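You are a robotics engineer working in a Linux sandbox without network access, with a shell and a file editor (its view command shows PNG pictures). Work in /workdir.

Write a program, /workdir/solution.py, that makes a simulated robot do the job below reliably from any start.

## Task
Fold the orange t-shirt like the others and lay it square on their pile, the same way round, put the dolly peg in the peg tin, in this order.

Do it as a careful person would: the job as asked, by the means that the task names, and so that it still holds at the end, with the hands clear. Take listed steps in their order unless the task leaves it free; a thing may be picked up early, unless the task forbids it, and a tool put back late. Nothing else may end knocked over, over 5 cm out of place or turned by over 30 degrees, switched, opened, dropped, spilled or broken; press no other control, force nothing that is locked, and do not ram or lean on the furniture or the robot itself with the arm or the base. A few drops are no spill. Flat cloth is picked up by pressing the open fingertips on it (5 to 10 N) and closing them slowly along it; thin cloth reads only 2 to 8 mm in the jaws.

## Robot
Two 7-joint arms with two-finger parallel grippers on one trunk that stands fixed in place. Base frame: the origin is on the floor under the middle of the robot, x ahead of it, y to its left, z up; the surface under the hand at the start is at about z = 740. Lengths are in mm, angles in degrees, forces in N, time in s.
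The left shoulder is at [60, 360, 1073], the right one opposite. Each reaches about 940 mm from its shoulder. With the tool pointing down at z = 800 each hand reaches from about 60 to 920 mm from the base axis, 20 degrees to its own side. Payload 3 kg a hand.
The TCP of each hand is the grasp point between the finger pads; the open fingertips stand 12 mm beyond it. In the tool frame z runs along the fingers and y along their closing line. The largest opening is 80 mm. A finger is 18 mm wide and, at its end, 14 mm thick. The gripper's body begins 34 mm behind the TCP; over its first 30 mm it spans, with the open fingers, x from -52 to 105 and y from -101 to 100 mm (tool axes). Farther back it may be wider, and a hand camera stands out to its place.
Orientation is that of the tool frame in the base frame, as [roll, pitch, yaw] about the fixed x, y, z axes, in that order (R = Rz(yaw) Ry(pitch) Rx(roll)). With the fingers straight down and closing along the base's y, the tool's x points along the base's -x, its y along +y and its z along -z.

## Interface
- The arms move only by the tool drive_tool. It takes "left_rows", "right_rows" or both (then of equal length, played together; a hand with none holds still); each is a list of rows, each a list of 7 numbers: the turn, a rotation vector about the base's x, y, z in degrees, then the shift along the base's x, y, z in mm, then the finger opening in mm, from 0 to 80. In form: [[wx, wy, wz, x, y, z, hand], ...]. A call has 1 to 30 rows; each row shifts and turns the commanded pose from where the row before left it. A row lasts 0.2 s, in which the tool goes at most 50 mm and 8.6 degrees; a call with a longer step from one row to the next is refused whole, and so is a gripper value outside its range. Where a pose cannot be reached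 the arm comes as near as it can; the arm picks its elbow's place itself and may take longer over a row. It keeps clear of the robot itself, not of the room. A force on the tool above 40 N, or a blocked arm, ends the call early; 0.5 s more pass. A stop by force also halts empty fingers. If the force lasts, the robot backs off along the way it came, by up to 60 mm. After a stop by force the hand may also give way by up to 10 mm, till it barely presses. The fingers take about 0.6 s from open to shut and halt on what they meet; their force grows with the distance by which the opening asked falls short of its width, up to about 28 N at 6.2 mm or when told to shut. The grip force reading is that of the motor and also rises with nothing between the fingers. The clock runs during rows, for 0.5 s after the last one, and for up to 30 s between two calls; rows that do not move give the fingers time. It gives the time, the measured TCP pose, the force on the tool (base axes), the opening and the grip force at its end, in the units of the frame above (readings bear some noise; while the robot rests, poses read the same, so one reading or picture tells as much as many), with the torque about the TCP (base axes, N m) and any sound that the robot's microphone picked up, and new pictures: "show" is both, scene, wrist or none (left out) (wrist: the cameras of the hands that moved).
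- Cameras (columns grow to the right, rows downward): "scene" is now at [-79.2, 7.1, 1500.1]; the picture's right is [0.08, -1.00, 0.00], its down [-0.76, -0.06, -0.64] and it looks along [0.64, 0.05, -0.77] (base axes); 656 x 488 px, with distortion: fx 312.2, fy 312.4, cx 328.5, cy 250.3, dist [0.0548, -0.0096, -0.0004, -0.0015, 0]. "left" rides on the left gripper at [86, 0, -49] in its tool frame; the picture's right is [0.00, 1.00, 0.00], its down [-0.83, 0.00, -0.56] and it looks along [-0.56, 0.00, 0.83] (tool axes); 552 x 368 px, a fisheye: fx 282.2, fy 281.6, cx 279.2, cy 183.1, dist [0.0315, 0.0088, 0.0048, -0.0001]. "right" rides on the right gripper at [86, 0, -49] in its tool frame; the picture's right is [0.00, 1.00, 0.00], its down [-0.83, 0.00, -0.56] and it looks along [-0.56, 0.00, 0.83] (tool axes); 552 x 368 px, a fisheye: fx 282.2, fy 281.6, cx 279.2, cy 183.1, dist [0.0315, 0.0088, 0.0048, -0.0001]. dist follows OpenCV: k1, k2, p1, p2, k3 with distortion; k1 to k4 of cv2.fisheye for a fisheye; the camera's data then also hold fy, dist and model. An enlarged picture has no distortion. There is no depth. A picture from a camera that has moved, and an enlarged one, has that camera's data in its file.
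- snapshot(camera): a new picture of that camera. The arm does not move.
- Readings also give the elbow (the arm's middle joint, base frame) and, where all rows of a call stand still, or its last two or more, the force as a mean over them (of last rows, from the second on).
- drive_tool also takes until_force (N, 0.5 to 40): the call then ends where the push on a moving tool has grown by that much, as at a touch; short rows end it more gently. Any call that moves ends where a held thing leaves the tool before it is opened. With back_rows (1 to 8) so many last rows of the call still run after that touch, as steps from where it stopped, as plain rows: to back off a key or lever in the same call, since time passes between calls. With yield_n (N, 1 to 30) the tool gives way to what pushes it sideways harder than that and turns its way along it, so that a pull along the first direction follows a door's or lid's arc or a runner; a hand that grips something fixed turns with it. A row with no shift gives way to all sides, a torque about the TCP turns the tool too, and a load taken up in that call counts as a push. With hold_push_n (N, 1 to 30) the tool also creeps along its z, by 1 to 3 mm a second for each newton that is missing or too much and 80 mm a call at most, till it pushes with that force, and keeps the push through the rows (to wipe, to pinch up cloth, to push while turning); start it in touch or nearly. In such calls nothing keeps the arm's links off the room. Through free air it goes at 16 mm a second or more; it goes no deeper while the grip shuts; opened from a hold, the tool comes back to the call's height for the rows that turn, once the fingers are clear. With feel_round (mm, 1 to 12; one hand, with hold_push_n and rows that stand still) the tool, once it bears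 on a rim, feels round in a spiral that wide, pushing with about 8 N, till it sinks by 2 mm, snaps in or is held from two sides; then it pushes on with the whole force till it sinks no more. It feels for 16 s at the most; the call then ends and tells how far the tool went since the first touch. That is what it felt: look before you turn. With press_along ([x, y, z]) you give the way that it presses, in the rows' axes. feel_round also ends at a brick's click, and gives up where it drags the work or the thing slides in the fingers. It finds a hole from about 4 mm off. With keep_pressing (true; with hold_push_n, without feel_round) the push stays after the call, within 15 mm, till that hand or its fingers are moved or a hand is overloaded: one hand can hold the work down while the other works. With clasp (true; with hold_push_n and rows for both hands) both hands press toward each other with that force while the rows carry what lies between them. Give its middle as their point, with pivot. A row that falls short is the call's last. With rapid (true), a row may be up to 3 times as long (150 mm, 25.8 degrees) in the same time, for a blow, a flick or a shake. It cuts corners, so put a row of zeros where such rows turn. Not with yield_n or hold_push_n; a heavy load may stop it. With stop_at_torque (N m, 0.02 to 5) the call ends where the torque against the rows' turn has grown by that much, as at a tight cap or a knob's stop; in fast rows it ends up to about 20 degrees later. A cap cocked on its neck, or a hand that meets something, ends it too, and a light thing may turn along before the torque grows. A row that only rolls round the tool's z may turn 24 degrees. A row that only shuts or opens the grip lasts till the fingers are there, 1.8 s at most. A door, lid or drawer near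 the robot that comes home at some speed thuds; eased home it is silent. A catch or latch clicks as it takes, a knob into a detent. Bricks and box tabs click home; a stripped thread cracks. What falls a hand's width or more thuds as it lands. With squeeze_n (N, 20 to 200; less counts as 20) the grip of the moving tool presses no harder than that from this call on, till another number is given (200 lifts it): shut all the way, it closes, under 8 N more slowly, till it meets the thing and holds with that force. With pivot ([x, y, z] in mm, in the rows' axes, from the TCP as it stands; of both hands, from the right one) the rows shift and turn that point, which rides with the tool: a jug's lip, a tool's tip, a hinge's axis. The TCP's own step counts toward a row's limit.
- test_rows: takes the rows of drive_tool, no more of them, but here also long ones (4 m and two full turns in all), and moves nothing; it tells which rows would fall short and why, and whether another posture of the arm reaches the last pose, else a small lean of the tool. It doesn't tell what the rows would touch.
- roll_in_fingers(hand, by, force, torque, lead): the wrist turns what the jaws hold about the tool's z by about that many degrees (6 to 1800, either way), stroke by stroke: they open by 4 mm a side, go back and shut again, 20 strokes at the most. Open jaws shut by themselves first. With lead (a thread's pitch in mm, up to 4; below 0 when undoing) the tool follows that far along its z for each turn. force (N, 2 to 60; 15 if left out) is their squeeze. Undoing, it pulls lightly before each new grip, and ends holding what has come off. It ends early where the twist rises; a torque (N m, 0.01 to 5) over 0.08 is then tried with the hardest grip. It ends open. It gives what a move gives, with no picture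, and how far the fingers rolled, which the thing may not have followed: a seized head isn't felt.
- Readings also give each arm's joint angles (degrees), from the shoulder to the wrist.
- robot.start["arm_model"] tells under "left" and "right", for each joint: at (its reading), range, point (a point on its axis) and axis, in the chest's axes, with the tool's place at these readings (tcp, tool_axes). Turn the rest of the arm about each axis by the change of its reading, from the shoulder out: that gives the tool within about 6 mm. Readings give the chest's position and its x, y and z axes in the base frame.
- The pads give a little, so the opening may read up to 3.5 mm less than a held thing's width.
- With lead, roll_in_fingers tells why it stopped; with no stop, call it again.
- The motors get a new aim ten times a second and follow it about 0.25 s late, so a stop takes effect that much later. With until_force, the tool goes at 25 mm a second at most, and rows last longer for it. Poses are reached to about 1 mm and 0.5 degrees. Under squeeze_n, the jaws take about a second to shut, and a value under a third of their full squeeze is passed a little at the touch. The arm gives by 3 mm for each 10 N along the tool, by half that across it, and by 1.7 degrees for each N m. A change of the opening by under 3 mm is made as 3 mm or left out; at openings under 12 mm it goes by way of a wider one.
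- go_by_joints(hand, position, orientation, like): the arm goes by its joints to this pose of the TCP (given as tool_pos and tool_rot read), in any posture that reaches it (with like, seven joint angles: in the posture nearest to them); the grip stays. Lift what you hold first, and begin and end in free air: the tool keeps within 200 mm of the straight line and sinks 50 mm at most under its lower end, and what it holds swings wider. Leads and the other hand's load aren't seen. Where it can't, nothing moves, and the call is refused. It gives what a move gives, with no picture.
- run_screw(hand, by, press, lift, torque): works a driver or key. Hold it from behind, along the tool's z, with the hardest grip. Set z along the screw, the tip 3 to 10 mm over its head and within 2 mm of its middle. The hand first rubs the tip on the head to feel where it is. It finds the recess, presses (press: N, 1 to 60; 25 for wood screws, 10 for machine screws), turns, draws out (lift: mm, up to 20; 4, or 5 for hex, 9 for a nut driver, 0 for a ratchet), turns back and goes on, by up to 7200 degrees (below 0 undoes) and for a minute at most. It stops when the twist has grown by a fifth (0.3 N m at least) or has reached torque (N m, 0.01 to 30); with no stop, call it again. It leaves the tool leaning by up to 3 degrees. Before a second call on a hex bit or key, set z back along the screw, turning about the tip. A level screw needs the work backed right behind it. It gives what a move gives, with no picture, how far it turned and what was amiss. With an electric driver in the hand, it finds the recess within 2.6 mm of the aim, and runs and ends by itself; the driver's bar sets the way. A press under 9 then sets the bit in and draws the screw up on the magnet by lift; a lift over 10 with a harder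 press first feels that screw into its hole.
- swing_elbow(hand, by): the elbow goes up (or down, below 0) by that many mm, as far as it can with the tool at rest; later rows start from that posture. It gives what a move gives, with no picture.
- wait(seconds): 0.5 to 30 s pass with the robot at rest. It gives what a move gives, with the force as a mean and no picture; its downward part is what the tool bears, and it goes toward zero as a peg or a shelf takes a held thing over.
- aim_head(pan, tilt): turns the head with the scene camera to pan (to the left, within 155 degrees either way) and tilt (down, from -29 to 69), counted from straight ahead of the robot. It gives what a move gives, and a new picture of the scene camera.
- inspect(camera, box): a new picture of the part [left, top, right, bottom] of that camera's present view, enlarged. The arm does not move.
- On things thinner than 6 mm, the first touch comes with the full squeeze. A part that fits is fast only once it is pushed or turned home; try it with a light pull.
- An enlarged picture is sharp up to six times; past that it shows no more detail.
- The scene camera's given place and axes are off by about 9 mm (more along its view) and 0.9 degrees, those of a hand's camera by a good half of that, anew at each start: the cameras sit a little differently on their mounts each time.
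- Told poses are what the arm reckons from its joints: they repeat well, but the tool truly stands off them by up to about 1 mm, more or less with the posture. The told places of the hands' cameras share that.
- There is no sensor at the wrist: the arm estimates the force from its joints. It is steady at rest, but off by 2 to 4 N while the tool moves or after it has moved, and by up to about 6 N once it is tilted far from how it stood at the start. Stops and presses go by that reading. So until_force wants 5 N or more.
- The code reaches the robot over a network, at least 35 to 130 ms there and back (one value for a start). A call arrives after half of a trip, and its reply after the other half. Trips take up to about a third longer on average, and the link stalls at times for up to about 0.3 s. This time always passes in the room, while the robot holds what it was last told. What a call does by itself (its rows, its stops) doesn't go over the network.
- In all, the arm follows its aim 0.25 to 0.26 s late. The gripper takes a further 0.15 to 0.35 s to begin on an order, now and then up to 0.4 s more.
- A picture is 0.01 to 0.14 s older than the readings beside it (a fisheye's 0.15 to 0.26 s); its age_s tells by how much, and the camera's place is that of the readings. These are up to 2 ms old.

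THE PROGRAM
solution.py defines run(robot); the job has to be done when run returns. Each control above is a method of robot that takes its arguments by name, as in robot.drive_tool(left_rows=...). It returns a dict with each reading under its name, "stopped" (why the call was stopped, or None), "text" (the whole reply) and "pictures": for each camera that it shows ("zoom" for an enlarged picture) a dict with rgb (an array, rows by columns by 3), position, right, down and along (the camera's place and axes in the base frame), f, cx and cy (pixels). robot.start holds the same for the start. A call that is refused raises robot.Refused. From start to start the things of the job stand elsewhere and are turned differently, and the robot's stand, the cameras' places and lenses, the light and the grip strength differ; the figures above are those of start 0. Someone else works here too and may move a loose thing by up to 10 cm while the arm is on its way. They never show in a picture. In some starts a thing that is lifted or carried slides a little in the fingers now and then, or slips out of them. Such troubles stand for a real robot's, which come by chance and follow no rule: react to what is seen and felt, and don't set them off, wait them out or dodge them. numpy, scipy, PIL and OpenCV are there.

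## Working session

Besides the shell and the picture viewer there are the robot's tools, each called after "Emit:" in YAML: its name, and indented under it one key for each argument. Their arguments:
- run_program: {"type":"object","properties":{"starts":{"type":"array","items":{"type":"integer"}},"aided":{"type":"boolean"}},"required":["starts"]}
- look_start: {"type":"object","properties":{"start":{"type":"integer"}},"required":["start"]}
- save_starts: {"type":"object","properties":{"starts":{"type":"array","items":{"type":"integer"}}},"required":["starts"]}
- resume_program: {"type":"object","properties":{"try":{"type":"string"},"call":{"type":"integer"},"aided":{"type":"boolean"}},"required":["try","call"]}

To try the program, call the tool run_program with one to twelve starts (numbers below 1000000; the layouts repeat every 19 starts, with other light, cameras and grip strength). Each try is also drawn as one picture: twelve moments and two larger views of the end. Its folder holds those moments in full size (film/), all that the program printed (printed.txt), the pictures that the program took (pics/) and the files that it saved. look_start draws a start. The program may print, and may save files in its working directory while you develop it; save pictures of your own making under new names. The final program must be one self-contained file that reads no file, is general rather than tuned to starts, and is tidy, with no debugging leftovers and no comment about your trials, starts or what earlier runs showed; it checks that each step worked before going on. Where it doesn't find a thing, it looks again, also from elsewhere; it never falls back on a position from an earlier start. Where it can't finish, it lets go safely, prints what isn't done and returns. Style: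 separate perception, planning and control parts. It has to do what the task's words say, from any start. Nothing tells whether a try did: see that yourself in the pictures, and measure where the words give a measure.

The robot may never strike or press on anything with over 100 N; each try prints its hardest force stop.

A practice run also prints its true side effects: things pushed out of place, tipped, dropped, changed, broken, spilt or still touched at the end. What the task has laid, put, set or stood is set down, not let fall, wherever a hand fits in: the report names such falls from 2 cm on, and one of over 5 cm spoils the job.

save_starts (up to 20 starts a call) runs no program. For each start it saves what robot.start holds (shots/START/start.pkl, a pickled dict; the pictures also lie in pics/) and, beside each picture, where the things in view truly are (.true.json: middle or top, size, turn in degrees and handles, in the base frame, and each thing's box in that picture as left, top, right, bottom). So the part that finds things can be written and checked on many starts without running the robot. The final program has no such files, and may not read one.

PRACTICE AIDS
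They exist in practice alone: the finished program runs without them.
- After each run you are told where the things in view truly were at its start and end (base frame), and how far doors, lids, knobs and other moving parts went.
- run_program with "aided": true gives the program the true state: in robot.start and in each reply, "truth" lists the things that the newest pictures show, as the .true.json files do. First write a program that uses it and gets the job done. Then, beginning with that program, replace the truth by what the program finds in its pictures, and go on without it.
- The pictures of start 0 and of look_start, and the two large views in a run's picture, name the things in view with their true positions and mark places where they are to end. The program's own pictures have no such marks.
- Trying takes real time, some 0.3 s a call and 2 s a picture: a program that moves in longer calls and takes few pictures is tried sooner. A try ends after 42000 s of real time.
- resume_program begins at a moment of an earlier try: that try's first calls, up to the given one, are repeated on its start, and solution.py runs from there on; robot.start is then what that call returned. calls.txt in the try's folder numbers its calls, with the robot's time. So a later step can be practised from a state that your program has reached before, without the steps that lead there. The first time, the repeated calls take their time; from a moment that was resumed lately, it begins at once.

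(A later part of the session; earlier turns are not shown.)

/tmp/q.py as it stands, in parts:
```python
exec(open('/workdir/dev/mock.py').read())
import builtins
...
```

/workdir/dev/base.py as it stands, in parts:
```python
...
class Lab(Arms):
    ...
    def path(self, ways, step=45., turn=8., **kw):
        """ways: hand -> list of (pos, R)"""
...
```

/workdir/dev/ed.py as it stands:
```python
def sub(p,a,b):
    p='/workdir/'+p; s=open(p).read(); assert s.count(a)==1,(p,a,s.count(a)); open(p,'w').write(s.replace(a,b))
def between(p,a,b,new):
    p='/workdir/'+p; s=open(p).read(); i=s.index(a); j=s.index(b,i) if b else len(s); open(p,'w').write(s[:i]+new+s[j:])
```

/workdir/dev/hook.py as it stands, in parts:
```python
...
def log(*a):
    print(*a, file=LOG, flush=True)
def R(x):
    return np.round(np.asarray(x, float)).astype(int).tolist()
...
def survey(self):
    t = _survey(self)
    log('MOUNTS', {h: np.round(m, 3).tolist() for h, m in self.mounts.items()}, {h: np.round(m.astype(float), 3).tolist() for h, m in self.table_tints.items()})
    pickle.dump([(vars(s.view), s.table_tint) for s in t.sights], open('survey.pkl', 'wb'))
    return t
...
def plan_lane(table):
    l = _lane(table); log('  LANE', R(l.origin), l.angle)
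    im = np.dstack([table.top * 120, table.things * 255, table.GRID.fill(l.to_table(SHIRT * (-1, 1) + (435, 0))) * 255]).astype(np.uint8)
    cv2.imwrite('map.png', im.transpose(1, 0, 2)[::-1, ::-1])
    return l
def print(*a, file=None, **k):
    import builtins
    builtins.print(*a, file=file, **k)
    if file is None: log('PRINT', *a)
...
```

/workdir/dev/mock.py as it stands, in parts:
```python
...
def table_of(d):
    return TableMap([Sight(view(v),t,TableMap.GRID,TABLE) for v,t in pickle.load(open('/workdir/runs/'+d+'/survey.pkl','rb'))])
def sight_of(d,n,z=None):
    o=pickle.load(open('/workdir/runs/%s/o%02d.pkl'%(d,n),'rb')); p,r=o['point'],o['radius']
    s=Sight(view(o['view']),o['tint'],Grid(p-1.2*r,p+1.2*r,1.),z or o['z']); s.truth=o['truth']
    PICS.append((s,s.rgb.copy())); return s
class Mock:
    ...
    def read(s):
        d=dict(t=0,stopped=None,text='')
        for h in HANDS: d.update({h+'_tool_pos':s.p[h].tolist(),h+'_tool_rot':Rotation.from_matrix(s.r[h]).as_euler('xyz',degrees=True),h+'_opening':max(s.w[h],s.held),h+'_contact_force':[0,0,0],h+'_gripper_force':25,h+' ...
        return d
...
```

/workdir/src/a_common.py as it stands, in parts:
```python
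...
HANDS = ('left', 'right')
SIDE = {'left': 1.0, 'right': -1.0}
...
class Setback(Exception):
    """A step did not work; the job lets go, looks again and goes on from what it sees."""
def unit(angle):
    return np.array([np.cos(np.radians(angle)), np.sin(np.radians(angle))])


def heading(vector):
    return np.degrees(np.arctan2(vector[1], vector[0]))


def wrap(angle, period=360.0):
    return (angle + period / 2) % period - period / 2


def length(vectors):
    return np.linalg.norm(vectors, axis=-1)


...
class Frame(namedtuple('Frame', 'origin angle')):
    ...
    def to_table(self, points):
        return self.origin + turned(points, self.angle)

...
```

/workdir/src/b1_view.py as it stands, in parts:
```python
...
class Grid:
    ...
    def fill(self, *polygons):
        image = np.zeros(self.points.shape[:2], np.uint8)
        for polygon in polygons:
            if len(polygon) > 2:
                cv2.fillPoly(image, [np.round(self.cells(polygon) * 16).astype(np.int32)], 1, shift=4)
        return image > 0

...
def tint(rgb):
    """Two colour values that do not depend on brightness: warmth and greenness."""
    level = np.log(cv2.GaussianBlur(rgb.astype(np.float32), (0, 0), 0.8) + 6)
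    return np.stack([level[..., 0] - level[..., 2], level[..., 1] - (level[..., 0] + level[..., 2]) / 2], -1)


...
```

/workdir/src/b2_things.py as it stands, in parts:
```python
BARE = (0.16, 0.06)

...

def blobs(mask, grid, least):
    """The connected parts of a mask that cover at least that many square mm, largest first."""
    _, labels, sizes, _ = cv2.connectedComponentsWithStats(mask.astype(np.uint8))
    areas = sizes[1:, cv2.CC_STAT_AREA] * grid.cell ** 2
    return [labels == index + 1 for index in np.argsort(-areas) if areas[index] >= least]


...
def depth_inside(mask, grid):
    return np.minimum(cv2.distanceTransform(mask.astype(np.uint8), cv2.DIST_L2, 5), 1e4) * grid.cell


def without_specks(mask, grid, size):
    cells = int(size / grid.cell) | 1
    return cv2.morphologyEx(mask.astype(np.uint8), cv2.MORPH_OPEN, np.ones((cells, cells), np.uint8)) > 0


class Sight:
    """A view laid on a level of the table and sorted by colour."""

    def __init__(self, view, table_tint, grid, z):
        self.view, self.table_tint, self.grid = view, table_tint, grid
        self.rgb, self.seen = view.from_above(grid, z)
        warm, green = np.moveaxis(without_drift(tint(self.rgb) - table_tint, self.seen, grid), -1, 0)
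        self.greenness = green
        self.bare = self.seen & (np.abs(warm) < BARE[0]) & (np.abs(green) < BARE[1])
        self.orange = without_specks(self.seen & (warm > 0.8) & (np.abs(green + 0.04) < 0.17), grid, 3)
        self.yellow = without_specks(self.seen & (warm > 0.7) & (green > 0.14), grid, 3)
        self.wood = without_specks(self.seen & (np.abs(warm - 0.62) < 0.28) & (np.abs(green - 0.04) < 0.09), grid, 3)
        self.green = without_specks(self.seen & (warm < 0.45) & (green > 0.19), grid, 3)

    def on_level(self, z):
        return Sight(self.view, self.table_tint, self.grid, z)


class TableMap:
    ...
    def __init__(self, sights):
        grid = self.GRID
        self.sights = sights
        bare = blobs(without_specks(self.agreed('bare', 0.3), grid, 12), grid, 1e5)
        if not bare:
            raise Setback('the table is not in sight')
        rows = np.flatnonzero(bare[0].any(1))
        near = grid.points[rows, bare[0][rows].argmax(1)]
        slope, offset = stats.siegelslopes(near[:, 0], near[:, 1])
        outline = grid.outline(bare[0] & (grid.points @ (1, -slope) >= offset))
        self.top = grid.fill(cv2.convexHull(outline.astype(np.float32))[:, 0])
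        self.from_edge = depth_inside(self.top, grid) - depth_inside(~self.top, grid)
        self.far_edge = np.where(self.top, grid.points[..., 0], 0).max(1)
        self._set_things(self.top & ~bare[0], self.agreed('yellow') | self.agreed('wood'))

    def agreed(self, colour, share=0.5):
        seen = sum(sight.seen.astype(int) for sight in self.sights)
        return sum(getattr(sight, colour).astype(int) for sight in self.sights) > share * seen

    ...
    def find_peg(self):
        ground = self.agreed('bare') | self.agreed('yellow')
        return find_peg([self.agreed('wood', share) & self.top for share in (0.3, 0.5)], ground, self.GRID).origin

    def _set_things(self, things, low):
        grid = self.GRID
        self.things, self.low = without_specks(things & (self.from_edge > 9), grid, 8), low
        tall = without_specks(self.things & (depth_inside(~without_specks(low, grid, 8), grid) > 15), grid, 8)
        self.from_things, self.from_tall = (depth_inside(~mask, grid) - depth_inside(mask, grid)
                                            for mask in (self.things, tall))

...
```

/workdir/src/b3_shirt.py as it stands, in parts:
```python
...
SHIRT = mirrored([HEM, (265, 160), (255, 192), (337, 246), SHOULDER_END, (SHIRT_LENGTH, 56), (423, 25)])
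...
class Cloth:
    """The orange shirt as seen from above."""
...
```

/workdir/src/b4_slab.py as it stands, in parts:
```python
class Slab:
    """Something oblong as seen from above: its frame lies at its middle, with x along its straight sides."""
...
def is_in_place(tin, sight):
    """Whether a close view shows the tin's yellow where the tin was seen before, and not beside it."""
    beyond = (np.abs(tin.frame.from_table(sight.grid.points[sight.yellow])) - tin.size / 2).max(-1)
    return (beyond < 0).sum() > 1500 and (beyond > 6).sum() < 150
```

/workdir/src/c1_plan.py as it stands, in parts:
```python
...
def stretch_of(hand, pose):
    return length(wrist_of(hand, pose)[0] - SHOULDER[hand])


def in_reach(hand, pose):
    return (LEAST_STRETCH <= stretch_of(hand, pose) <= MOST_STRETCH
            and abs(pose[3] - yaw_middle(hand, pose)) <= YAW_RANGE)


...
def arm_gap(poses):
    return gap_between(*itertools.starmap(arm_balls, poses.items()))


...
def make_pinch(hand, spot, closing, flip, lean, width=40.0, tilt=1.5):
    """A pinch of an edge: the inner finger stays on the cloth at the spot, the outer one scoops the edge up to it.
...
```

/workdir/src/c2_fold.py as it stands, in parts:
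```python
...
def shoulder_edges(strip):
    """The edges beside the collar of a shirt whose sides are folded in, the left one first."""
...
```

View /workdir/pics/a.png

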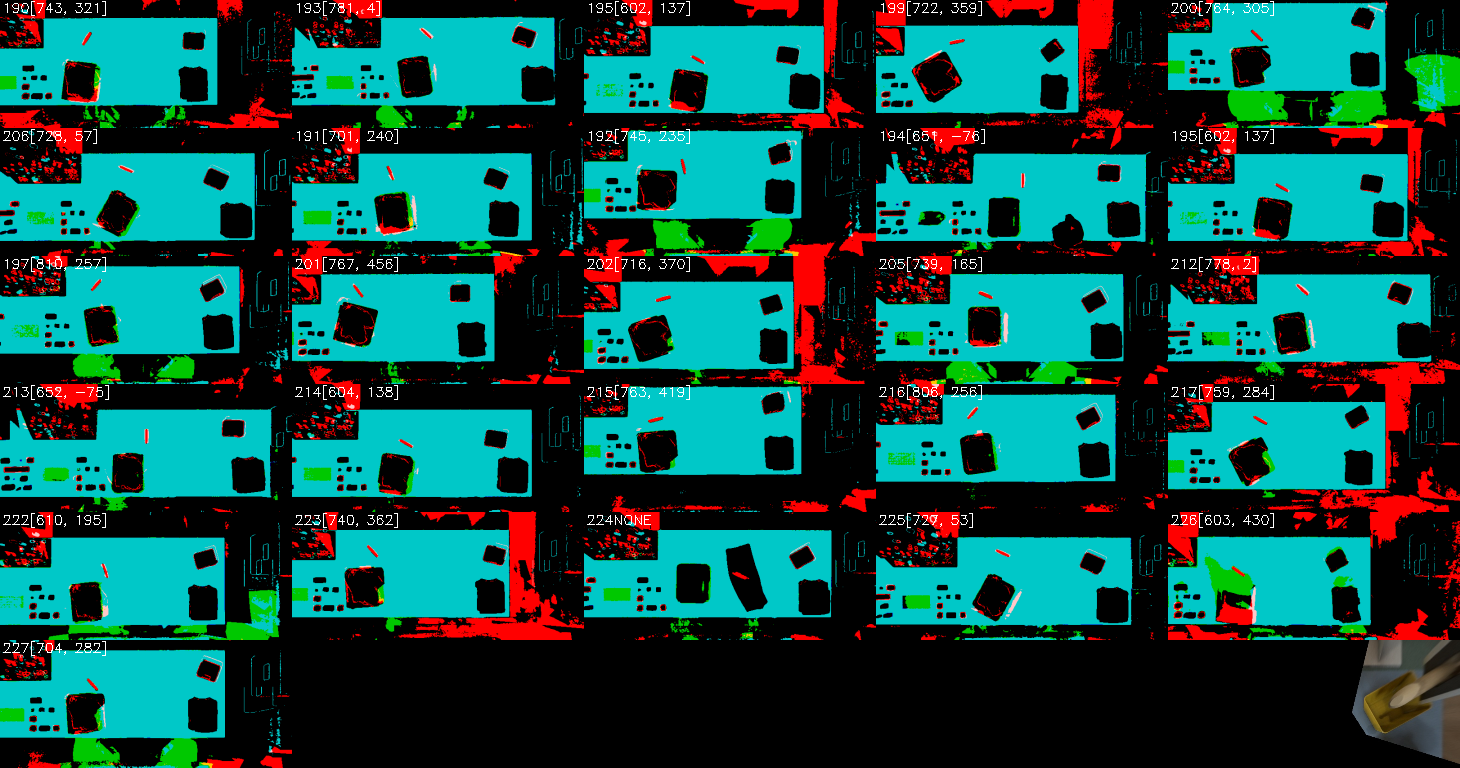

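```bash
cd /workdir && python - <<'E'
exec(open('dev/ed.py').read())
between('src/b2_things.py','BARE = (0.16','def blobs(','')
sub('src/b2_things.py','class Sight:','''def bare_table(tints, seen, grid):
    """Where the colour is the table's usual one, and where it drifts off that only slowly, as it does with the light."""
    def near(colour):
        return seen & np.all(np.abs(tints - colour) < (0.16, 0.06), -1)

    usual = bare = near(0.0)
    window = (int(110 / grid.cell),) * 2
    for _ in range(4):
        wide = without_specks(bare, grid, 40).astype(np.float32)
        bare = usual | near(cv2.blur(tints * wide[..., None], window) / (cv2.blur(wide, window) + 0.08)[..., None])
    return usual, bare


class Sight:''')
between('src/b2_things.py','        warm, green = np.moveaxis(without_drift','        self.orange =','''        tints = tint(self.rgb) - table_tint
        warm, green = np.moveaxis(tints, -1, 0)
        self.greenness = green
        self.usual, self.bare = bare_table(tints, self.seen, grid)
''')
between('src/b2_things.py',"        bare = blobs(without_specks(self.agreed('bare'","    def agreed",'''        usual = blobs(without_specks(self.agreed('usual', 0.3), grid, 12), grid, 1e5)
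        if not usual:
            raise Setback('the table is not in sight')
        rows = np.flatnonzero(usual[0].any(1))
        near = grid.points[rows, usual[0][rows].argmax(1)]
        slope, offset = stats.siegelslopes(near[:, 0], near[:, 1])
        outline = grid.outline(usual[0] & (grid.points @ (1, -slope) >= offset))
        self.top = grid.fill(cv2.convexHull(outline.astype(np.float32))[:, 0])
        self.from_edge = depth_inside(self.top, grid) - depth_inside(~self.top, grid)
        self.far_edge = np.where(self.top, grid.points[..., 0], 0).max(1)
        bare = blobs(without_specks(self.top & self.agreed('bare', 0.3), grid, 12), grid, 0)[0]
        self._set_things(self.top & ~bare, self.agreed('yellow') | self.agreed('wood'))

''')
sub('src/b4_slab.py','(beyond > 6).sum() < 150','(beyond > 11).sum() < 120')
E
cat > /tmp/p.py <<'E'
exec(open('/workdir/dev/mock.py').read())
import builtins,re
P=builtins.print
ds=[os.path.basename(os.path.dirname(d)) for d in sorted(glob.glob('/workdir/runs/03[01]_*/survey.pkl')+glob.glob('/workdir/runs/029_*/survey.pkl'))]
ims=[]
for d in ds:
    t=table_of(d); l=plan_lane(t)
    im=np.dstack([t.top * 120, t.things * 255, t.GRID.fill(l.to_table(SHIRT * (-1, 1) + (435, 0))) * 255]).astype(np.uint8)
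    im=cv2.resize(im.transpose(1,0,2)[::-1,::-1][50:],None,fx=.4,fy=.4,interpolation=cv2.INTER_AREA).copy()
    try: r=str(R(t.find_peg()))
    except Setback: r='NONE'
    cv2.putText(im,d[9:]+r+str(R([*l.origin,l.angle])),(2,12),0,.4,(255,255,255),1); ims.append(im)
while len(ims)%5: ims.append(ims[0]*0)
cv2.imwrite('/workdir/pics/a.png',np.vstack([np.hstack(ims[i:i+5]) for i in range(0,len(ims),5)]))
E
time python /tmp/p.py; cat /tmp/q.py; grep -n "STRIP" -B12 runs/031_start212/log.txt | cut -c1-170 | tail -8
```

```text
exec(open('/workdir/dev/mock.py').read())
import builtins
P=builtins.print
V['lax']=True
for s,first,fold,stack,peg in ((200,6,(7,8,9,10),(11,12,13,14,14,14,14),(15,16,17,18,19,19,19)),(206,7,(8,9,10,11),(12,13,14,14,14,18,18,18,18),(19,20,21,21,21))):
    d=f'029_start{s}'; b=Bench.__new__(Bench); b.arms=Arms(Mock()); b.table=table_of(d); b.lane=plan_lane(b.table)
    b.eyes=MockEyes(d,(1,first)+fold+stack); b.eyes.glance=b.eyes.look
    K=Stacking(b); t=time.time()
    try:
        f=Folding(b,K.pile).run(*Spreading(b).run()); builtins.print(s,f,time.time()-t)
        b.arms.robot.held=7
        if stack: K.run(f)
    except Setback as e: builtins.print(e)
d='030_start192'; b=Bench.__new__(Bench); b.arms=Arms(Mock()); b.table=table_of(d); b.lane=plan_lane(b.table)

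b.eyes=MockEyes(d,(2,3,4)); S=Spreading(b); S.open_up(b.table.find_shirt())
for n in (6,9,10,12,14,20):
    c=Cloth(sight_of(d,n)); lie,m=min((S.finder.fit(c,cr) for cr in (0,1)),key=lambda f:f[1]+.015*(f[0].crease_offset<900))
    t=[t for t in c.sight.truth if 'orange' in t['name']][0]
    P(n,'%.2f'%m,c.print_shows,R(c.tips(near_cuffs(*cuffs_of(c,lie)))[0].point),R(t['own_corners'][2:]))
b.arms.jaws['right']=0; b.arms.follow({'right':[make_pose((500,-200),1200,0)]}); b.let_go(); P(b.arms.pose('right'))
P(plan_going_on({'left':list(np.linspace(PARKING['left'],PARKING['right'],4))},PARKING))
99-t=231/1318 fold_sides.turn_over.release r[405, -302, 843, 21, -3, 9] f[0, 0, 0] w24.7 g0 
100-t=233/1319 look.travel.rise r[404, -301, 1030, 21, -4, 9] f[1, -1, 0] w79.9 g0 
101-t=237/1322 fold_sides.look.travel r[604, -304, 1180, 15, 23, 6] f[2, 0, 1] w79.9 g0 
102-LOOK 10 call 109 [[713, -215, 755], [736, -258, 753], [407, -314, 764], [458, -413, 752]] [352, -396, 742] 0.47 781.0
103-  COLLAR [347, -399] 23 2.4
104-  SIDES [347, -399] 21.6 [[87, 87, 89, 92, 88], [80, 80, 77, 74, 74]] None
105-  SLAB [545, -313] 22.6 [435, 169] 0.917
106:STRIP
real	1m32.675s
user	1m31.204s
sys	0m1.944s
```

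View /workdir/pics/a.png

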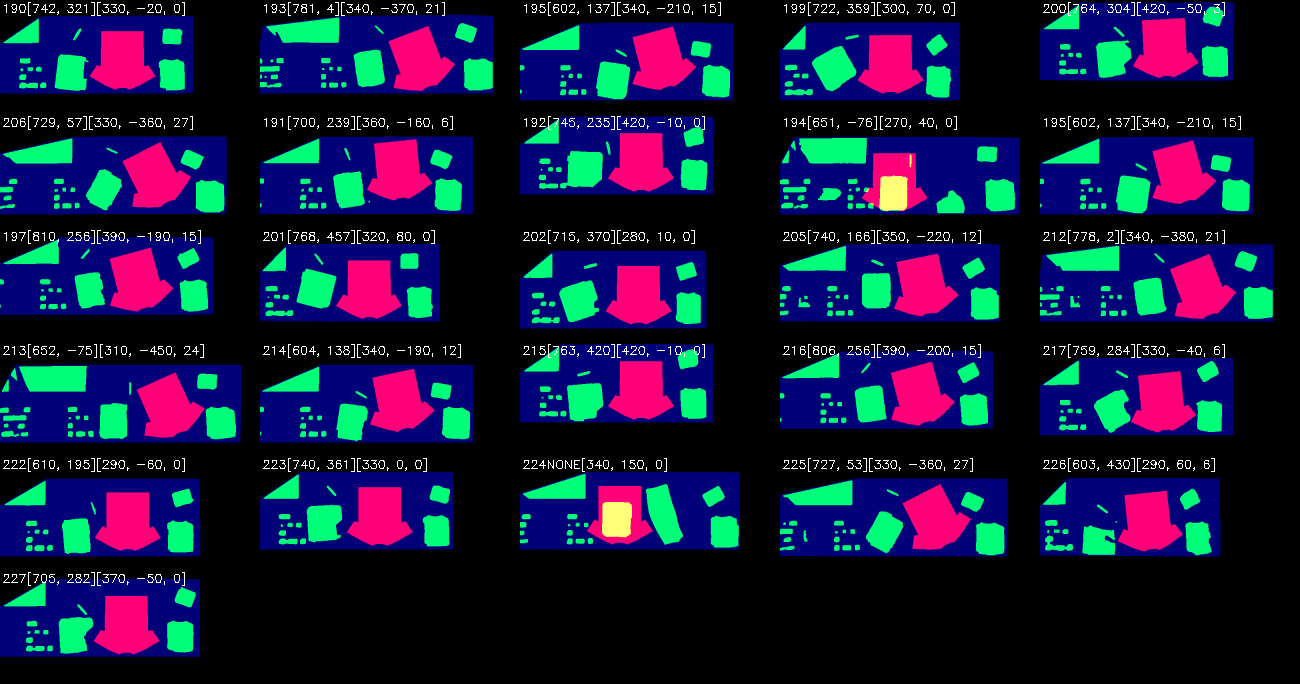

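```bash
cd /workdir && python - <<'E'
exec(open('dev/ed.py').read())
sub('src/b2_things.py','''        self.from_things, self.from_tall = (depth_inside(~mask, grid) - depth_inside(mask, grid)
                                            for mask in (self.things, tall))''','''        tall = ~without_specks(~tall, grid, 70)
        self.from_things, self.from_tall = (depth_inside(~mask, grid) - depth_inside(mask, grid)
                                            for mask in (self.things | tall, tall))''')
E
cat > /tmp/h.py <<'E'
exec(open('/workdir/dev/mock.py').read())
import builtins,re
P=builtins.print
for d in sorted(os.path.basename(os.path.dirname(d)) for d in glob.glob('/workdir/runs/03[01]_*/survey.pkl')+glob.glob('/workdir/runs/029_*/survey.pkl')):
    L=open(f'/workdir/runs/{d}/log.txt').read().split('\n')
    if 'STRIP' not in L: continue
    i=L.index('STRIP'); n=int([l for l in L[:i] if l.startswith('LOOK')][-1].split()[1]); ang=float(L[i-1].split(']')[1].split()[0])
    c=Cloth(sight_of(d,n)); strip=Slab(c.outline,ang); e=shoulder_edges(strip)
    class T:
        overreach=lambda s,p:-99
        clearance=lambda s,p,t=0:np.full(len(p),99)
    out=[]
    ahead = wrap(heading(e[0].point - e[1].point) - 90)
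    rows=[]
    for ll,lr in ((0,0),(6,6),(12,6),(6,12),(12,12),(18,6),(15,15),(18,12),(12,18),(18,18)):
        ps={}
        for h,ed,l in zip(HANDS,e,(ll,-lr)):
            ps[h]=make_pinch(h,ed.point+26*unit(ed.inward),ed.inward,-90*SIDE[h],l,tilt=4.).pose
        rows.append('%d/%d:%d%s'%(ll,lr,arm_gap(ps),'' if all(in_reach(h,ps[h]) for h in HANDS) else '!%d'%stretch_of('right',ps['right'])))
    real=[l for l in L[i:i+8] if 'SHORT' in l]
    P(d[9:],R(e[0].point),R(length(e[0].point-e[1].point)),R(ang),*rows, real[:1])
E
python /tmp/h.py; grep -h "SHORT" runs/03[01]_*/log.txt | cut -c1-330 | head -20
```

```text
190 [354, 34] 148 3 0/0:43 6/6:58 12/6:65 6/12:65 12/12:72 18/6:72 15/15:79 18/12:79 12/18:79 18/18:85 []
193 [327, -330] 131 27 0/0:-67 6/6:-40 12/6:-17 6/12:-19 12/12:4 18/6:5 15/15:28 18/12:28 12/18:29 18/18:53 []
195 [341, -159] 129 22 0/0:-10 6/6:1 12/6:19 6/12:7 12/12:28 18/6:39 15/15:45 18/12:50 12/18:42 18/18:65 ["  SHORT left [-1, 0, 120, 0, 0, 0] [86, 23, -25, 123, 16, 31, -17] gap 6 ['left hand out of reach, approached as far as the arm can: row 3 (row 3: the arm would meet the other arm; short by 14.0 mm and 0.0 degrees)']"]
199 [302, 143] 118 -1 0/0:14 6/6:28 12/6:35 6/12:35 12/12:42 18/6:42!362 15/15:49!345 18/12:49!350 12/18:49 18/18:56!341 ["  SHORT left [-14, 1, 25, 0, 0, 0] [-25, 74, 65, 83, -71, 67, -41] gap -50 ['left hand out of reach, approached as far as the arm can: row 15 (row 15: the arm would meet the other arm; short by 32.0 mm and 0.0 degrees)']"]
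200 [433, 10] 125 8 0/0:8 6/6:35 12/6:42 6/12:42 12/12:49 18/6:49 15/15:56 18/12:56 12/18:56 18/18:63 []
206 [312, -273] 143 28 0/0:-55 6/6:-28 12/6:-5 6/12:-8 12/12:15 18/6:17 15/15:39 18/12:39 12/18:39 18/18:63 []
191 [324, -131] 133 14 0/0:1 6/6:18 12/6:38 6/12:23 12/12:44 18/6:52 15/15:60 18/12:62 12/18:55 18/18:70 []
192 [441, 66] 118 0 0/0:6 6/6:28 12/6:35 6/12:35 12/12:42 18/6:42 15/15:49 18/12:49 12/18:49 18/18:56 []
195 [333, -165] 100 17 0/0:-7 6/6:0 12/6:14 6/12:0 12/12:17 18/6:24 15/15:31 18/12:31 12/18:26 18/18:38 ["  SHORT left [-2, 6, 100, 0, 0, 0] [61, 22, 1, 129, -6, 17, -5] gap 4 ['left hand out of reach, approached as far as the arm can: row 5 (row 5: the arm would meet the other arm; short by 32.0 mm and 0.0 degrees)']"]
197 [376, -155] 119 21 0/0:-13 6/6:-3 12/6:14 6/12:2 12/12:22 18/6:33 15/15:39 18/12:44 12/18:36 18/18:56 ["  SHORT left [-1, 5, 90, 0, 0, 0] [53, 25, 4, 125, -9, 18, -4] gap 20 ['left hand out of reach, approached as far as the arm can: row 5 (row 5: the arm would meet the other arm; short by 22.0 mm and 0.0 degrees)']"]
201 [324, 129] 118 9 0/0:13 6/6:27 12/6:34 6/12:34 12/12:42 18/6:41 15/15:48 18/12:48 12/18:48 18/18:55 []
202 [286, 40] 117 8 0/0:12 6/6:26 12/6:33 6/12:33 12/12:40 18/6:40 15/15:47 18/12:47 12/18:47 18/18:54 []
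205 [345, -185] 127 18 0/0:-18 6/6:-6 12/6:12 6/12:0 12/12:22 18/6:32 15/15:40 18/12:44 12/18:36 18/18:60 ["  SHORT left [-369, -121, 32, 0, -1, 3] [59, 32, 4, 121, -2, 16, -6] gap 21 ['left hand out of reach, approached as far as the arm can: row 4 (row 4: the arm would meet the other arm; short by 15.0 mm and 0.0 degrees)']"]
212 [331, -334] 127 23 0/0:-65 6/6:-43 12/6:-21 6/12:-23 12/12:0 18/6:1 15/15:24 18/12:24 12/18:24 18/18:48 []
213 [294, -422] 112 30 0/0:-66!259 6/6:-48!274 12/6:-27!274 6/12:-27!291 12/12:-4!291 18/6:-5 15/15:19 18/12:18 12/18:19!309 18/18:43 []
214 [323, -149] 139 19 0/0:0 6/6:14 12/6:33 6/12:19 12/12:41 18/6:50 15/15:58 18/12:61 12/18:54 18/18:76 ["  SHORT left [-3, 4, 92, 0, 0, 0] [61, 21, 1, 128, -7, 24, -3] gap 18 ['left hand out of reach, approached as far as the arm can: row 5 (row 5: the arm would meet the other arm; short by 24.0 mm and 0.0 degrees)']"]
215 [425, 60] 117 -4 0/0:7 6/6:27 12/6:34 6/12:34 12/12:41 18/6:41 15/15:48 18/12:48 12/18:48 18/18:54 []
217 [329, 19] 104 3 0/0:0 6/6:14 12/6:21 6/12:21 12/12:28 18/6:28 15/15:35 18/12:35 12/18:35 18/18:42 []
222 [306, -20] 93 1 0/0:-11 6/6:2 12/6:9 6/12:9 12/12:16 18/6:16 15/15:23 18/12:23 12/18:23 18/18:30 ["  SHORT left [-1, 0, 53, 0, 0, 0] [44, 16, 12, 152, 7, 0, -41] gap 17 ['left hand out of reach, approached as far as the arm can: row 6 (row 6: the arm would meet the other arm; short by 10.0 mm and 0.0 degrees)']"]
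223 [336, 28] 116 8 0/0:11 6/6:25 12/6:32 6/12:32 12/12:39 18/6:39 15/15:46 18/12:46 12/18:46 18/18:53 []
224 [344, -196] 119 19 0/0:-25 6/6:-15 12/6:3 6/12:-8 12/12:12 18/6:23 15/15:31 18/12:34 12/18:27 18/18:51 []
225 [315, -250] 134 22 0/0:-29!222 6/6:-19!229 12/6:0!229 6/12:-9!238 12/12:13!238 18/6:20!229 15/15:34!243 18/12:35!238 12/18:32 18/18:56 []
226 [370, 134] 121 8 0/0:17 6/6:31 12/6:38 6/12:38 12/12:45 18/6:44 15/15:51 18/12:51 12/18:51 18/18:58 []
227 [389, -20] 120 10 0/0:15 6/6:29 12/6:36 6/12:36 12/12:43 18/6:43 15/15:50 18/12:50 12/18:50 18/18:57 []
  SHORT right [0, -73, 75, 0, 0, 0] [-24, 81, 78, 80, -79, 80, -63] gap -46 ['right hand out of reach, approached as far as the arm can: row 5 (row 5: the arm would meet the other arm; short by 37.0 mm and 0.0 degrees)']
  SHORT right [-22, 0, -68, 0, 0, 0] [-24, 81, 78, 80, -79, 80, -64] gap -46 ['right hand out of reach, approached as far as the arm can: row 1 (row 1: the arm would meet the other arm; short by 11.0 mm and 0.0 degrees)']
  SHORT left [17, 55, 1, 8, 1, -3] [61, 27, 15, 72, -8, 61, 18] gap -28 ['left hand out of reach, approached as far as the arm can: row 19 (row 19: the arm would meet the other arm; short by 13.0 mm and 2.0 degrees)']
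  SHORT left [17, 55, 0, 8, 1, -3] [61, 27, 15, 72, -8, 60, 18] gap -27 ['left hand out of reach, approached as far as the arm can: row 1 (row 1: the arm would meet the other arm; short by 29.0 mm and 4.0 degrees)']
  SHORT left [17, 55, 0, 8, 1, -3] [61, 27, 15, 72, -8, 60, 18] gap -27 ['left hand out of reach, approached as far as the arm can: row 1 (row 1: the arm would meet the other arm; short by 29.0 mm and 4.0 degrees)']
  SHORT left [17, 55, 0, 8, 1, -3] [61, 27, 15, 72, -8, 60, 18] gap -27 ['left hand out of reach, approached as far as the arm can: row 1 (row 1: the arm would meet the other arm; short by 29.0 mm and 4.0 degrees)']
  SHORT left [-292, -39, 410, 0, 14, -5] [61, 27, 15, 72, -8, 60, 18] gap -27 ['left hand out of reach, approached as far as the arm can: row 1 (row 1: the arm would meet the other arm; short by 0.0 mm and 5.0 degrees)']
  SHORT left [-19, -8, -67, 0, 0, 0] [60, 27, 15, 72, -7, 60, 17] gap -26 ['left hand out of reach, approached as far as the arm can: row 1 (row 1: the arm would meet the other arm; short by 9.0 mm and 0.0 degrees)']
  SHORT right [1, 0, -17, 0, 0, 0] [-30, 29, 33, 126, -30, 32, -126] gap -22 ['right hand out of reach, approached as far as the arm can: row 3 (row 3: the arm would meet the other arm; short by 17.0 mm and 0.0 degrees)']
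  SHORT right [0, 0, -209, 0, 0, 0] [-30, 29, 33, 126, -30, 32, -126] gap -22 ['right hand out of reach, approached as far as the arm can: row 1 (row 1: the arm would meet the other arm; short by 42.0 mm and 0.0 degrees)']
  SHORT left [16, -38, -102, 0, 0, 0] [26, 55, 64, 90, -52, 69, 8] gap 60 ['left hand out of reach, approached as far as the arm can: row 3 (row 3: the arm would meet the other arm; short by 25.0 mm and 0.0 degrees)']
  SHORT right [-12, 29, -77, 0, 0, 0] [-40, -13, 6, 152, 2, 40, -154] gap 60 ['left hand out of reach, approached as far as the arm can: row 3 (row 3: the arm would meet the other arm; short by 25.0 mm and 0.0 degrees)']
  SHORT right [0, -1, -15, 0, 0, 0] [-27, 28, 30, 126, -26, 32, -100] gap -24 ['right hand out of reach, approached as far as the arm can: row 3 (row 3: the arm would meet the other arm; short by 14.0 mm and 0.0 degrees)']
  SHORT right [0, 0, -206, 0, 0, 0] [-27, 28, 30, 126, -26, 32, -100] gap -25 ['right hand out of reach, approached as far as the arm can: row 1 (row 1: the arm would meet the other arm; short by 41.0 mm and 0.0 degrees)']
  SHORT right [0, 0, -14, 0, 0, 0] [-26, 28, 29, 126, -25, 32, -33] gap -25 ['right hand out of reach, approached as far as the arm can: row 3 (row 3: the arm would meet the other arm; short by 15.0 mm and 0.0 degrees)']
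  SHORT right [0, 0, -207, 0, 0, 0] [-26, 28, 29, 126, -25, 32, -33] gap -24 ['right hand out of reach, approached as far as the arm can: row 1 (row 1: the arm would meet the other arm; short by 41.0 mm and 0.0 degrees)']
  SHORT right [0, -1, -14, 0, 0, 0] [-27, 28, 29, 127, -26, 31, -34] gap -23 ['right hand out of reach, approached as far as the arm can: row 3 (row 3: the arm would meet the other arm; short by 14.0 mm and 0.0 degrees)']
  SHORT right [0, 0, -206, 0, 0, 0] [-27, 28, 29, 127, -26, 32, -34] gap -24 ['right hand out of reach, approached as far as the arm can: row 1 (row 1: the arm would meet the other arm; short by 41.0 mm and 0.0 degrees)']
  SHORT right [0, 0, -22, 0, 0, 0] [-17, 27, 20, 127, -19, 29, 55] gap -18 ['right hand out of reach, approached as far as the arm can: row 3 (row 3: the arm would meet the other arm; short by 22.0 mm and 0.0 degrees)']
  SHORT right [0, 0, -214, 0, 0, 0] [-17, 27, 20, 127, -19, 29, 55] gap -18 ['right hand out of reach, approached as far as the arm can: row 1 (row 1: the arm would meet the other arm; short by 43.0 mm and 0.0 degrees)']
```

```bash
cd /workdir && cat dev/fold.sh dev/sum.sh dev/key.py; sh dev/fold.sh 031 | cut -c1-200; python - <<'E'
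import pickle,glob
for d in ('031_start227','031_start214','031_start217'):
    f=sorted(glob.glob(f'/workdir/runs/{d}/o*.pkl'))
    for g in f[::-1]:
        t=[t for t in pickle.load(open(g,'rb'))['truth'] or [] if 'orange' in t['name']]
        if t: print(g,t[0]); break
print(pickle.load(open(f[0],'rb'))['truth'])
E
```

```text
cd /workdir; for d in $(ls -d runs/$1_* | sort -V); do echo "== $d looks $(grep -c ^LOOK $d/log.txt) $(grep VARIANT $d/log.txt | tr -d "'" | cut -c9-)"; grep -B2 "^STRIP" $d/log.txt | grep SIDES | cut -c20-; grep "SHORT\|REFUSED\|PRINT\|Error\|FOLD\|draw_up.pinch.pinch" $d/log.txt | sed 's/^t=.*draw_up.*f\[.*\] w/  up w/' | cut -c1-${2:-150}; done
cd /workdir; for d in $(ls -d runs/$1_* | sort -V); do echo "== $d looks $(grep -c ^LOOK $d/log.txt)"; grep "SHORT\|REFUSED\|SWING\|PRINT\|Error\|$2" $d/log.txt | cut -c1-${3:-170}; done
import sys,glob,re,cv2,numpy as np,pickle
# key.py run width [starts]: flat, strip, package, first and last look on the pile (of the last attempt)
run,w=sys.argv[1],int(sys.argv[2]); rows=[]
ds=[f'runs/{run}_start{s}' for s in sys.argv[3:]] or sorted(glob.glob(f'runs/{run}_*'),key=lambda s:int(s.split('start')[1]))
def tile(d,n,half):
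    im=cv2.imread(f'{d}/o{n:02d}.jpg') if n else None
    if im is None: return np.zeros((w,w,3),np.uint8)
    f=im.astype(float); m=(f[...,2]>2.2*f[...,0]+10)&(f[...,2]>1.35*f[...,1]); ys,xs=np.nonzero(m)
    c=(float(np.median(xs)),float(np.median(ys))) if len(xs)>500 else (len(im)/2,)*2
    im=cv2.resize(cv2.getRectSubPix(im,(2*half,2*half),c),(w,w),interpolation=cv2.INTER_AREA)
    lab=d.split('start')[1]+':%d'%n
    cv2.putText(im,lab,(3,12),0,0.42,(0,0,0),3);cv2.putText(im,lab,(3,12),0,0.42,(255,255,255),1); return im
for d in ds:
    n=0; k={}
    for l in open(d+'/log.txt'):
        if l.startswith('LOOK'): n=int(l.split()[1])
        if l.startswith('  SIDES') and k.get('last')!='S': k={'FLAT':n,'last':'S'}
        if l.startswith('  FIT'): k['last']='F'
        if l.strip()=='STRIP': k['STRIP']=n
        if l.startswith('  FOLD'): k.setdefault('PACKAGE',n); k['END']=n
        if 'draw_up.carry' in l: k['UP']=n+1
    rows.append(np.hstack([tile(d,k.get(x),h) for x,h in (('FLAT',280),('STRIP',250),('PACKAGE',160),('UP',160),('END',160))]))
cv2.imwrite('pics/a.png',np.vstack(rows))
== runs/031_start212 looks 15 B
 21.6 [[87, 87, 89, 92, 88], [80, 80, 77, 74, 74]] None
  REFUSED go_by_joints it found no way there; nothing moved
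PRINT Setback: the shirt could not be pinched with both hands
PRINT Not done: the orange shirt does not lie neatly folded on the pile
== runs/031_start213 looks 17 B
 29.3 [[78, 81, 83, 84, 89], [74, 75, 77, 75, 75]] None
  SHORT left [10, -24, -85, 0, 0, 0] [33, 39, 48, 96, -33, 60, 13] gap 76 ['left hand out of reach, approached as far as the arm can: row 3 (row 3: th
  SHORT right [-8, 23, -78, 0, 0, 0] [-29, -11, -7, 151, -2, 40, -150] gap 76 ['left hand out of reach, approached as far as the arm can: row 3 (row 3
PRINT Setback: the shirt could not be pinched with both hands
PRINT Not done: the orange shirt does not lie neatly folded on the pile
PRINT Setback: the fingers have missed the peg
== runs/031_start214 looks 22 B
 18.6 [[88, 107, 92, 91, 87], [91, 89, 91, 88, 84]] None
  SHORT left [-3, 4, 92, 0, 0, 0] [61, 21, 1, 128, -7, 24, -3] gap 18 ['left hand out of reach, approached as far as the arm can: row 5 (row 5: the ar
  SHORT right [0, -1, 69, 0, 6, 2] [88, -50, -97, 162, -74, 47, -50] gap 18 ['left hand out of reach, approached as far as the arm can: row 5 (row 5: 
  FOLD [234, 199] full 0.831 bulge 11 collar 3.6 y24 creased 0.005 off [204, 446] 18.4 edge 489 ['its collar is not in the middle']
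  FOLD [232, 199] full 0.829 bulge 12 collar 3.2 y22 creased 0.010 off [3, 281] -0.9 edge 293 ['its collar is not in the middle']
  up w6.8 g22 
  FOLD [234, 202] full 0.761 bulge 20 collar 2.9 y20 creased 0.001 off [0, -3] -1.5 edge 17 ['it is not square', 'something sticks out']
PRINT Setback: stopped in row 15 (right hand): the held thing left the tool; the commanded pose is now the measured one
== runs/031_start215 looks 22 B
4.2 [[82, 87, 90, 91, 88], [76, 84, 90, 89, 73]] None
  FOLD [224, 196] full 0.820 bulge 11 collar 5.0 y6 creased 0.000 off [196, 375] -7.8 edge 398 []
  FOLD [223, 192] full 0.846 bulge 9 collar 3.9 y6 creased 0.002 off [3, 281] -0.7 edge 288 []
  up w6.8 g21 
  FOLD [219, 195] full 0.835 bulge 18 collar 3.0 y-0 creased 0.004 off [8, -6] 1.5 edge 16 ['something sticks out']
  FOLD [217, 195] full 0.838 bulge 16 collar 3.2 y2 creased 0.011 off [2, -3] 2.2 edge 15 ['something sticks out']
PRINT Setback: stopped in row 13 (left hand): the held thing left the tool; the commanded pose is now the measured one
== runs/031_start216 looks 9 B
== runs/031_start217 looks 24 C
1.9 [[82, 104, 90, 88, 88], [64, 62, 57, 51, 47]] None
  FOLD [219, 161] full 0.898 bulge 5 collar 5.5 y-12 creased 0.027 off [176, 359] 4.9 edge 378 ['its size is wrong']
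  FOLD [220, 162] full 0.888 bulge 4 collar 5.4 y-8 creased 0.024 off [6, 280] -1.1 edge 291 ['its size is wrong']
  up w8.4 g9 
  FOLD [210, 194] full 0.818 bulge 10 collar 3.6 y-32 creased 0.070 off [-4, 10] 10.6 edge 35 ['its collar is not in the middle', 'it is not smooth']
  FOLD [212, 198] full 0.811 bulge 11 collar 4.3 y-34 creased 0.162 off [-3, 10] 8.3 edge 34 ['its collar is not in the middle', 'it is not smooth']
  FOLD [214, 198] full 0.813 bulge 13 collar 5.0 y6 creased 0.201 off [-3, 8] 9.1 edge 34 ['it is not smooth']
  FOLD [214, 200] full 0.809 bulge 12 collar 5.1 y0 creased 0.225 off [-1, 9] 7.8 edge 33 ['it is not smooth']
PRINT Setback: the shirt does not lie square on the pile
PRINT Not done: the orange shirt does not lie neatly folded on the pile
== runs/031_start222 looks 22 C
1.8 [[73, 75, 83, 87, 87], [60, 72, 77, 85, 87]] None
  SHORT left [-1, 0, 53, 0, 0, 0] [44, 16, 12, 152, 7, 0, -41] gap 17 ['left hand out of reach, approached as far as the arm can: row 6 (row 6: the ar
  SHORT right [0, 0, 44, 0, 1, 1] [6, 12, 45, 164, 48, -5, -91] gap 17 ['left hand out of reach, approached as far as the arm can: row 6 (row 6: the a
  FOLD [212, 193] full 0.858 bulge 11 collar 4.4 y-24 creased 0.069 off [192, 395] 4.6 edge 411 ['its collar is not in the middle', 'it is not smooth'
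  FOLD [214, 191] full 0.859 bulge 12 collar 4.4 y-26 creased 0.110 off [6, 280] 1.4 edge 290 ['its collar is not in the middle', 'it is not smooth']
  up w8.5 g29 
  FOLD [216, 210] full 0.814 bulge 12 collar 4.4 y-40 creased 0.111 off [-2, 5] 9.4 edge 38 ['its size is wrong', 'its collar is not in the middle', '
  FOLD [217, 211] full 0.809 bulge 13 collar 4.5 y-40 creased 0.116 off [-2, 4] 9.6 edge 37 ['its size is wrong', 'its collar is not in the middle', '
  FOLD [218, 212] full 0.801 bulge 14 collar 4.3 y30 creased 0.120 off [-3, 4] 9.5 edge 38 ['its size is wrong', 'its collar is not in the middle', 'i
  FOLD [219, 212] full 0.793 bulge 16 collar 4.4 y28 creased 0.126 off [-2, 4] 9.4 edge 38 ['its size is wrong', 'it is not square', 'something sticks
PRINT Setback: the shirt does not lie square on the pile
PRINT Not done: the orange shirt does not lie neatly folded on the pile
== runs/031_start223 looks 25 C
6.8 [[67, 75, 84, 88, 88], [88, 94, 95, 99, 99]] None
  FOLD [217, 203] full 0.866 bulge 6 collar 4.2 y-2 creased 0.057 off [211, 411] 6.0 edge 433 ['its size is wrong', 'it is not smooth']
  FOLD [215, 205] full 0.881 bulge 7 collar 4.9 y2 creased 0.079 off [1, 279] -0.4 edge 293 ['its size is wrong', 'it is not smooth']
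  up w8.0 g3 
  FOLD [227, 205] full 0.837 bulge 15 collar 5.1 y26 creased 0.042 off [-2, 11] 3.0 edge 30 ['its size is wrong', 'something sticks out', 'its collar 
  FOLD [228, 205] full 0.835 bulge 13 collar 5.0 y24 creased 0.042 off [-3, 11] 3.0 edge 30 ['its size is wrong', 'its collar is not in the middle']
  FOLD [229, 205] full 0.832 bulge 13 collar 4.9 y24 creased 0.039 off [-2, 12] 2.9 edge 31 ['its size is wrong', 'its collar is not in the middle']
  FOLD [228, 205] full 0.835 bulge 12 collar 4.5 y28 creased 0.035 off [-2, 12] 2.5 edge 30 ['its size is wrong', 'its collar is not in the middle']
PRINT Setback: the shirt does not lie square on the pile
PRINT Not done: the orange shirt does not lie neatly folded on the pile
== runs/031_start224 looks 14 B
 17.6 [[73, 90, 100, 98, 84], [89, 80, 83, 82, 87]] None
PRINT Setback: the shirt could not be pinched with both hands
PRINT Not done: the orange shirt does not lie neatly folded on the pile
PRINT Setback: the dolly peg is not in sight
PRINT Setback: the dolly peg is not in sight
PRINT Setback: the dolly peg is not in sight
PRINT Setback: the dolly peg is not in sight
PRINT Not done: the dolly peg is not in its tin
== runs/031_start225 looks 15 C
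 22.8 [[91, 95, 92, 88, 87], [81, 84, 84, 87, 81]] None
PRINT Setback: the shirt could not be pinched with both hands
PRINT Not done: the orange shirt does not lie neatly folded on the pile
== runs/031_start226 looks 27 B
.5 [[88, 97, 102, 100, 83], [73, 79, 81, 81, 83]] None
  REFUSED go_by_joints it found no way there; nothing moved
  FOLD [218, 195] full 0.865 bulge 9 collar 4.3 y-4 creased 0.002 off [288, 372] 1.9 edge 384 []
  FOLD [214, 195] full 0.872 bulge 6 collar 4.3 y0 creased 0.031 off [9, 282] -0.5 edge 291 []
  FOLD [213, 195] full 0.878 bulge 6 collar 4.1 y-2 creased 0.053 off [4, 281] -0.9 edge 291 ['it is not smooth']
  up w8.4 g32 
  FOLD [212, 200] full 0.851 bulge 15 collar 5.1 y26 creased 0.039 off [-9, -7] 3.2 edge 24 ['something sticks out', 'its collar is not in the middle'
  FOLD [211, 196] full 0.870 bulge 10 collar 5.2 y24 creased 0.077 off [-7, -3] 4.1 edge 19 ['its collar is not in the middle', 'it is not smooth']
  FOLD [213, 194] full 0.871 bulge 9 collar 5.1 y26 creased 0.074 off [-3, -2] 1.7 edge 13 ['its collar is not in the middle', 'it is not smooth']
PRINT Setback: the fingers have missed the peg
PRINT Setback: the dolly peg is not in sight
PRINT Setback: the dolly peg is not in sight
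PRINT Setback: the dolly peg is not in sight
PRINT Setback: the dolly peg is not in sight
PRINT Not done: the dolly peg is not in its tin
== runs/031_start227 looks 27 C
9.4 [[85, 84, 85, 87, 88], [75, 80, 78, 79, 80]] None
  FOLD [216, 188] full 0.874 bulge 7 collar 4.0 y-14 creased 0.012 off [181, 417] 13.2 edge 444 []
  FOLD [220, 187] full 0.866 bulge 8 collar 4.9 y-8 creased 0.024 off [11, 283] -1.6 edge 290 []
  FOLD [224, 188] full 0.872 bulge 7 collar 4.3 y-4 creased 0.026 off [5, 280] -0.7 edge 286 []
  up w6.9 g31 
  FOLD [215, 208] full 0.856 bulge 8 collar 2.9 y-18 creased 0.021 off [-1, 5] 4.8 edge 28 ['its size is wrong']
  FOLD [215, 208] full 0.862 bulge 7 collar 3.2 y-20 creased 0.032 off [-2, 4] 4.7 edge 27 ['its size is wrong']
  FOLD [216, 208] full 0.864 bulge 6 collar 3.4 y-20 creased 0.035 off [-1, 4] 4.4 edge 27 ['its size is wrong']
  FOLD [216, 208] full 0.861 bulge 7 collar 3.5 y-16 creased 0.035 off [-1, 4] 4.2 edge 26 ['its size is wrong']
PRINT Setback: the shirt does not lie square on the pile
PRINT Not done: the orange shirt does not lie neatly folded on the pile
PRINT Setback: stopped in row 9 (right hand): the held thing left the tool; the commanded pose is now the measured one
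/workdir/runs/031_start227/o27.pkl {'name': 'orange t-shirt', 'centre': [486.0, -452.0, 796.0], 'corners': [[391.0, -378.0, 797.0], [416.0, -552.0, 796.0], [611.0, -510.0, 798.0], [571.0, -339.0, 776.0]], 'top_z': 833.0, 'own_corners': [[566.0, -404.0, 789.0], [565.0, -488.0, 797.0], [457.0, -430.0, 786.0], [491.0, -411.0, 787.0]], 'lies_open': 0.27, 'neck': [602.0, -462.0, 783.0]}
/workdir/runs/031_start214/o22.pkl {'name': 'orange t-shirt', 'centre': [384.0, -560.0, 797.0], 'corners': [[285.0, -484.0, 797.0], [327.0, -661.0, 801.0], [498.0, -650.0, 791.0], [488.0, -491.0, 801.0]], 'top_z': 826.0, 'own_corners': [[450.0, -556.0, 789.0], [461.0, -601.0, 792.0], [419.0, -578.0, 787.0], [360.0, -488.0, 793.0]], 'lies_open': 0.26, 'neck': [500.0, -557.0, 783.0]}
/workdir/runs/031_start217/o24.pkl {'name': 'orange t-shirt', 'centre': [433.0, -365.0, 797.0], 'corners': [[346.0, -302.0, 800.0], [353.0, -455.0, 801.0], [544.0, -432.0, 783.0], [516.0, -250.0, 798.0]], 'top_z': 834.0, 'own_corners': [[515.0, -296.0, 791.0], [517.0, -386.0, 795.0], [432.0, -304.0, 806.0], [446.0, -320.0, 792.0]], 'lies_open': 0.25, 'neck': [540.0, -389.0, 788.0]}
[{'name': 'orange t-shirt', 'centre': [494.0, 347.0, 770.0], 'corners': [[368.0, 362.0, 754.0], [426.0, 225.0, 749.0], [582.0, 283.0, 750.0], [546.0, 454.0, 781.0]], 'top_z': 818.0, 'own_corners': [[461.0, 349.0, 746.0], [462.0, 323.0, 746.0], [545.0, 273.0, 745.0], [378.0, 373.0, 745.0]], 'lies_open': 0.25, 'neck': [487.0, 395.0, 745.0]}, {'name': 'dolly peg', 'centre': [754.0, 283.0, 748.0], 'size': [100.0, 16.0, 16.0], 'yaw': -119.0, 'tilt': 0, 'foot_top_z': [740.0, 756.0]}, {'name': 'peg tin', 'top': [770.0, -360.0, 744.0], 'size': [124.0, 94.0], 'yaw': -61.0}, {'name': 'yellow two-by-two brick', 'centre': [366.0, 569.0, 752.0], 'size':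 [32.0, 32.0, 23.0], 'yaw': 94.0, 'tilt': 0, 'foot_top_z': [740.0, 763.0]}, {'name': 'blue two-by-four brick', 'centre': [364.0, 646.0, 752.0], 'size': [64.0, 32.0, 23.0], 'yaw': -91.0, 'tilt': 0, 'foot_top_z': [740.0, 763.0]}, {'name': 'folded green t-shirt', 'centre': [446.0, -371.0, 771.0], 'size': [189.0, 229.0, 21.0], 'yaw': -90.0, 'tilt': 0, 'foot_top_z': [761.0, 782.0]}, {'name': 'yellow two-by-two brick', 'centre': [364.0, 720.0, 752.0], 'size': [32.0, 32.0, 23.0], 'yaw': 86.0, 'tilt': 0, 'foot_top_z': [740.0, 763.0]}, {'name': 'yellow two-by-two brick', 'centre': [426.0, 721.0, 752.0], 'size': [32.0, 32.0, 23.0], 'yaw': -92.0, 'tilt': 0, 'foot_top_z': [740.0, 763.0]}, {'name': 'folded red t-shirt', 'centre': [456.0, -368.0, 750.0], 'size': [189.0, 229.0, 21.0], 'yaw': -92.0, 'tilt': 0, 'foot_top_z': [738.0, 762.0]}, {'name': 'blue two-by-two brick', 'centre': [483.0, 601.0, 752.0], 'size': [32.0, 32.0, 23.0], 'yaw': 87.0, 'tilt': 0, 'foot_top_z': [740.0, 763.0]}, {'name': 'clear blue two-by-two brick', 'centre': [486.0, 664.0, 752.0], 'size': [32.0, 32.0, 23.0], 'yaw': -94.0, 'tilt': 0, 'foot_top_z': [740.0, 763.0]}, {'name': 'black two-by-two brick', 'centre': [482.0, 723.0, 752.0], 'size': [32.0, 32.0, 23.0], 'yaw': 94.0, 'tilt': 0, 'foot_top_z': [740.0, 763.0]}, {'name': 'red two-by-four brick', 'centre': [546.0, 704.0, 752.0], 'size': [64.0, 32.0, 23.0], 'yaw': 91.0, 'tilt': 0, 'foot_top_z': [740.0, 763.0]}, {'name': 'grey base plate', 'centre': [451.0, 877.0, 745.0], 'size': [192.0, 96.0, 11.0], 'yaw': 90.0, 'tilt': 0, 'foot_top_z': [740.0, 751.0]}]
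```

```bash
cd /workdir && python dev/key.py 031 200 214 215 217 222 223 226 227
```

```text
(no output)
```

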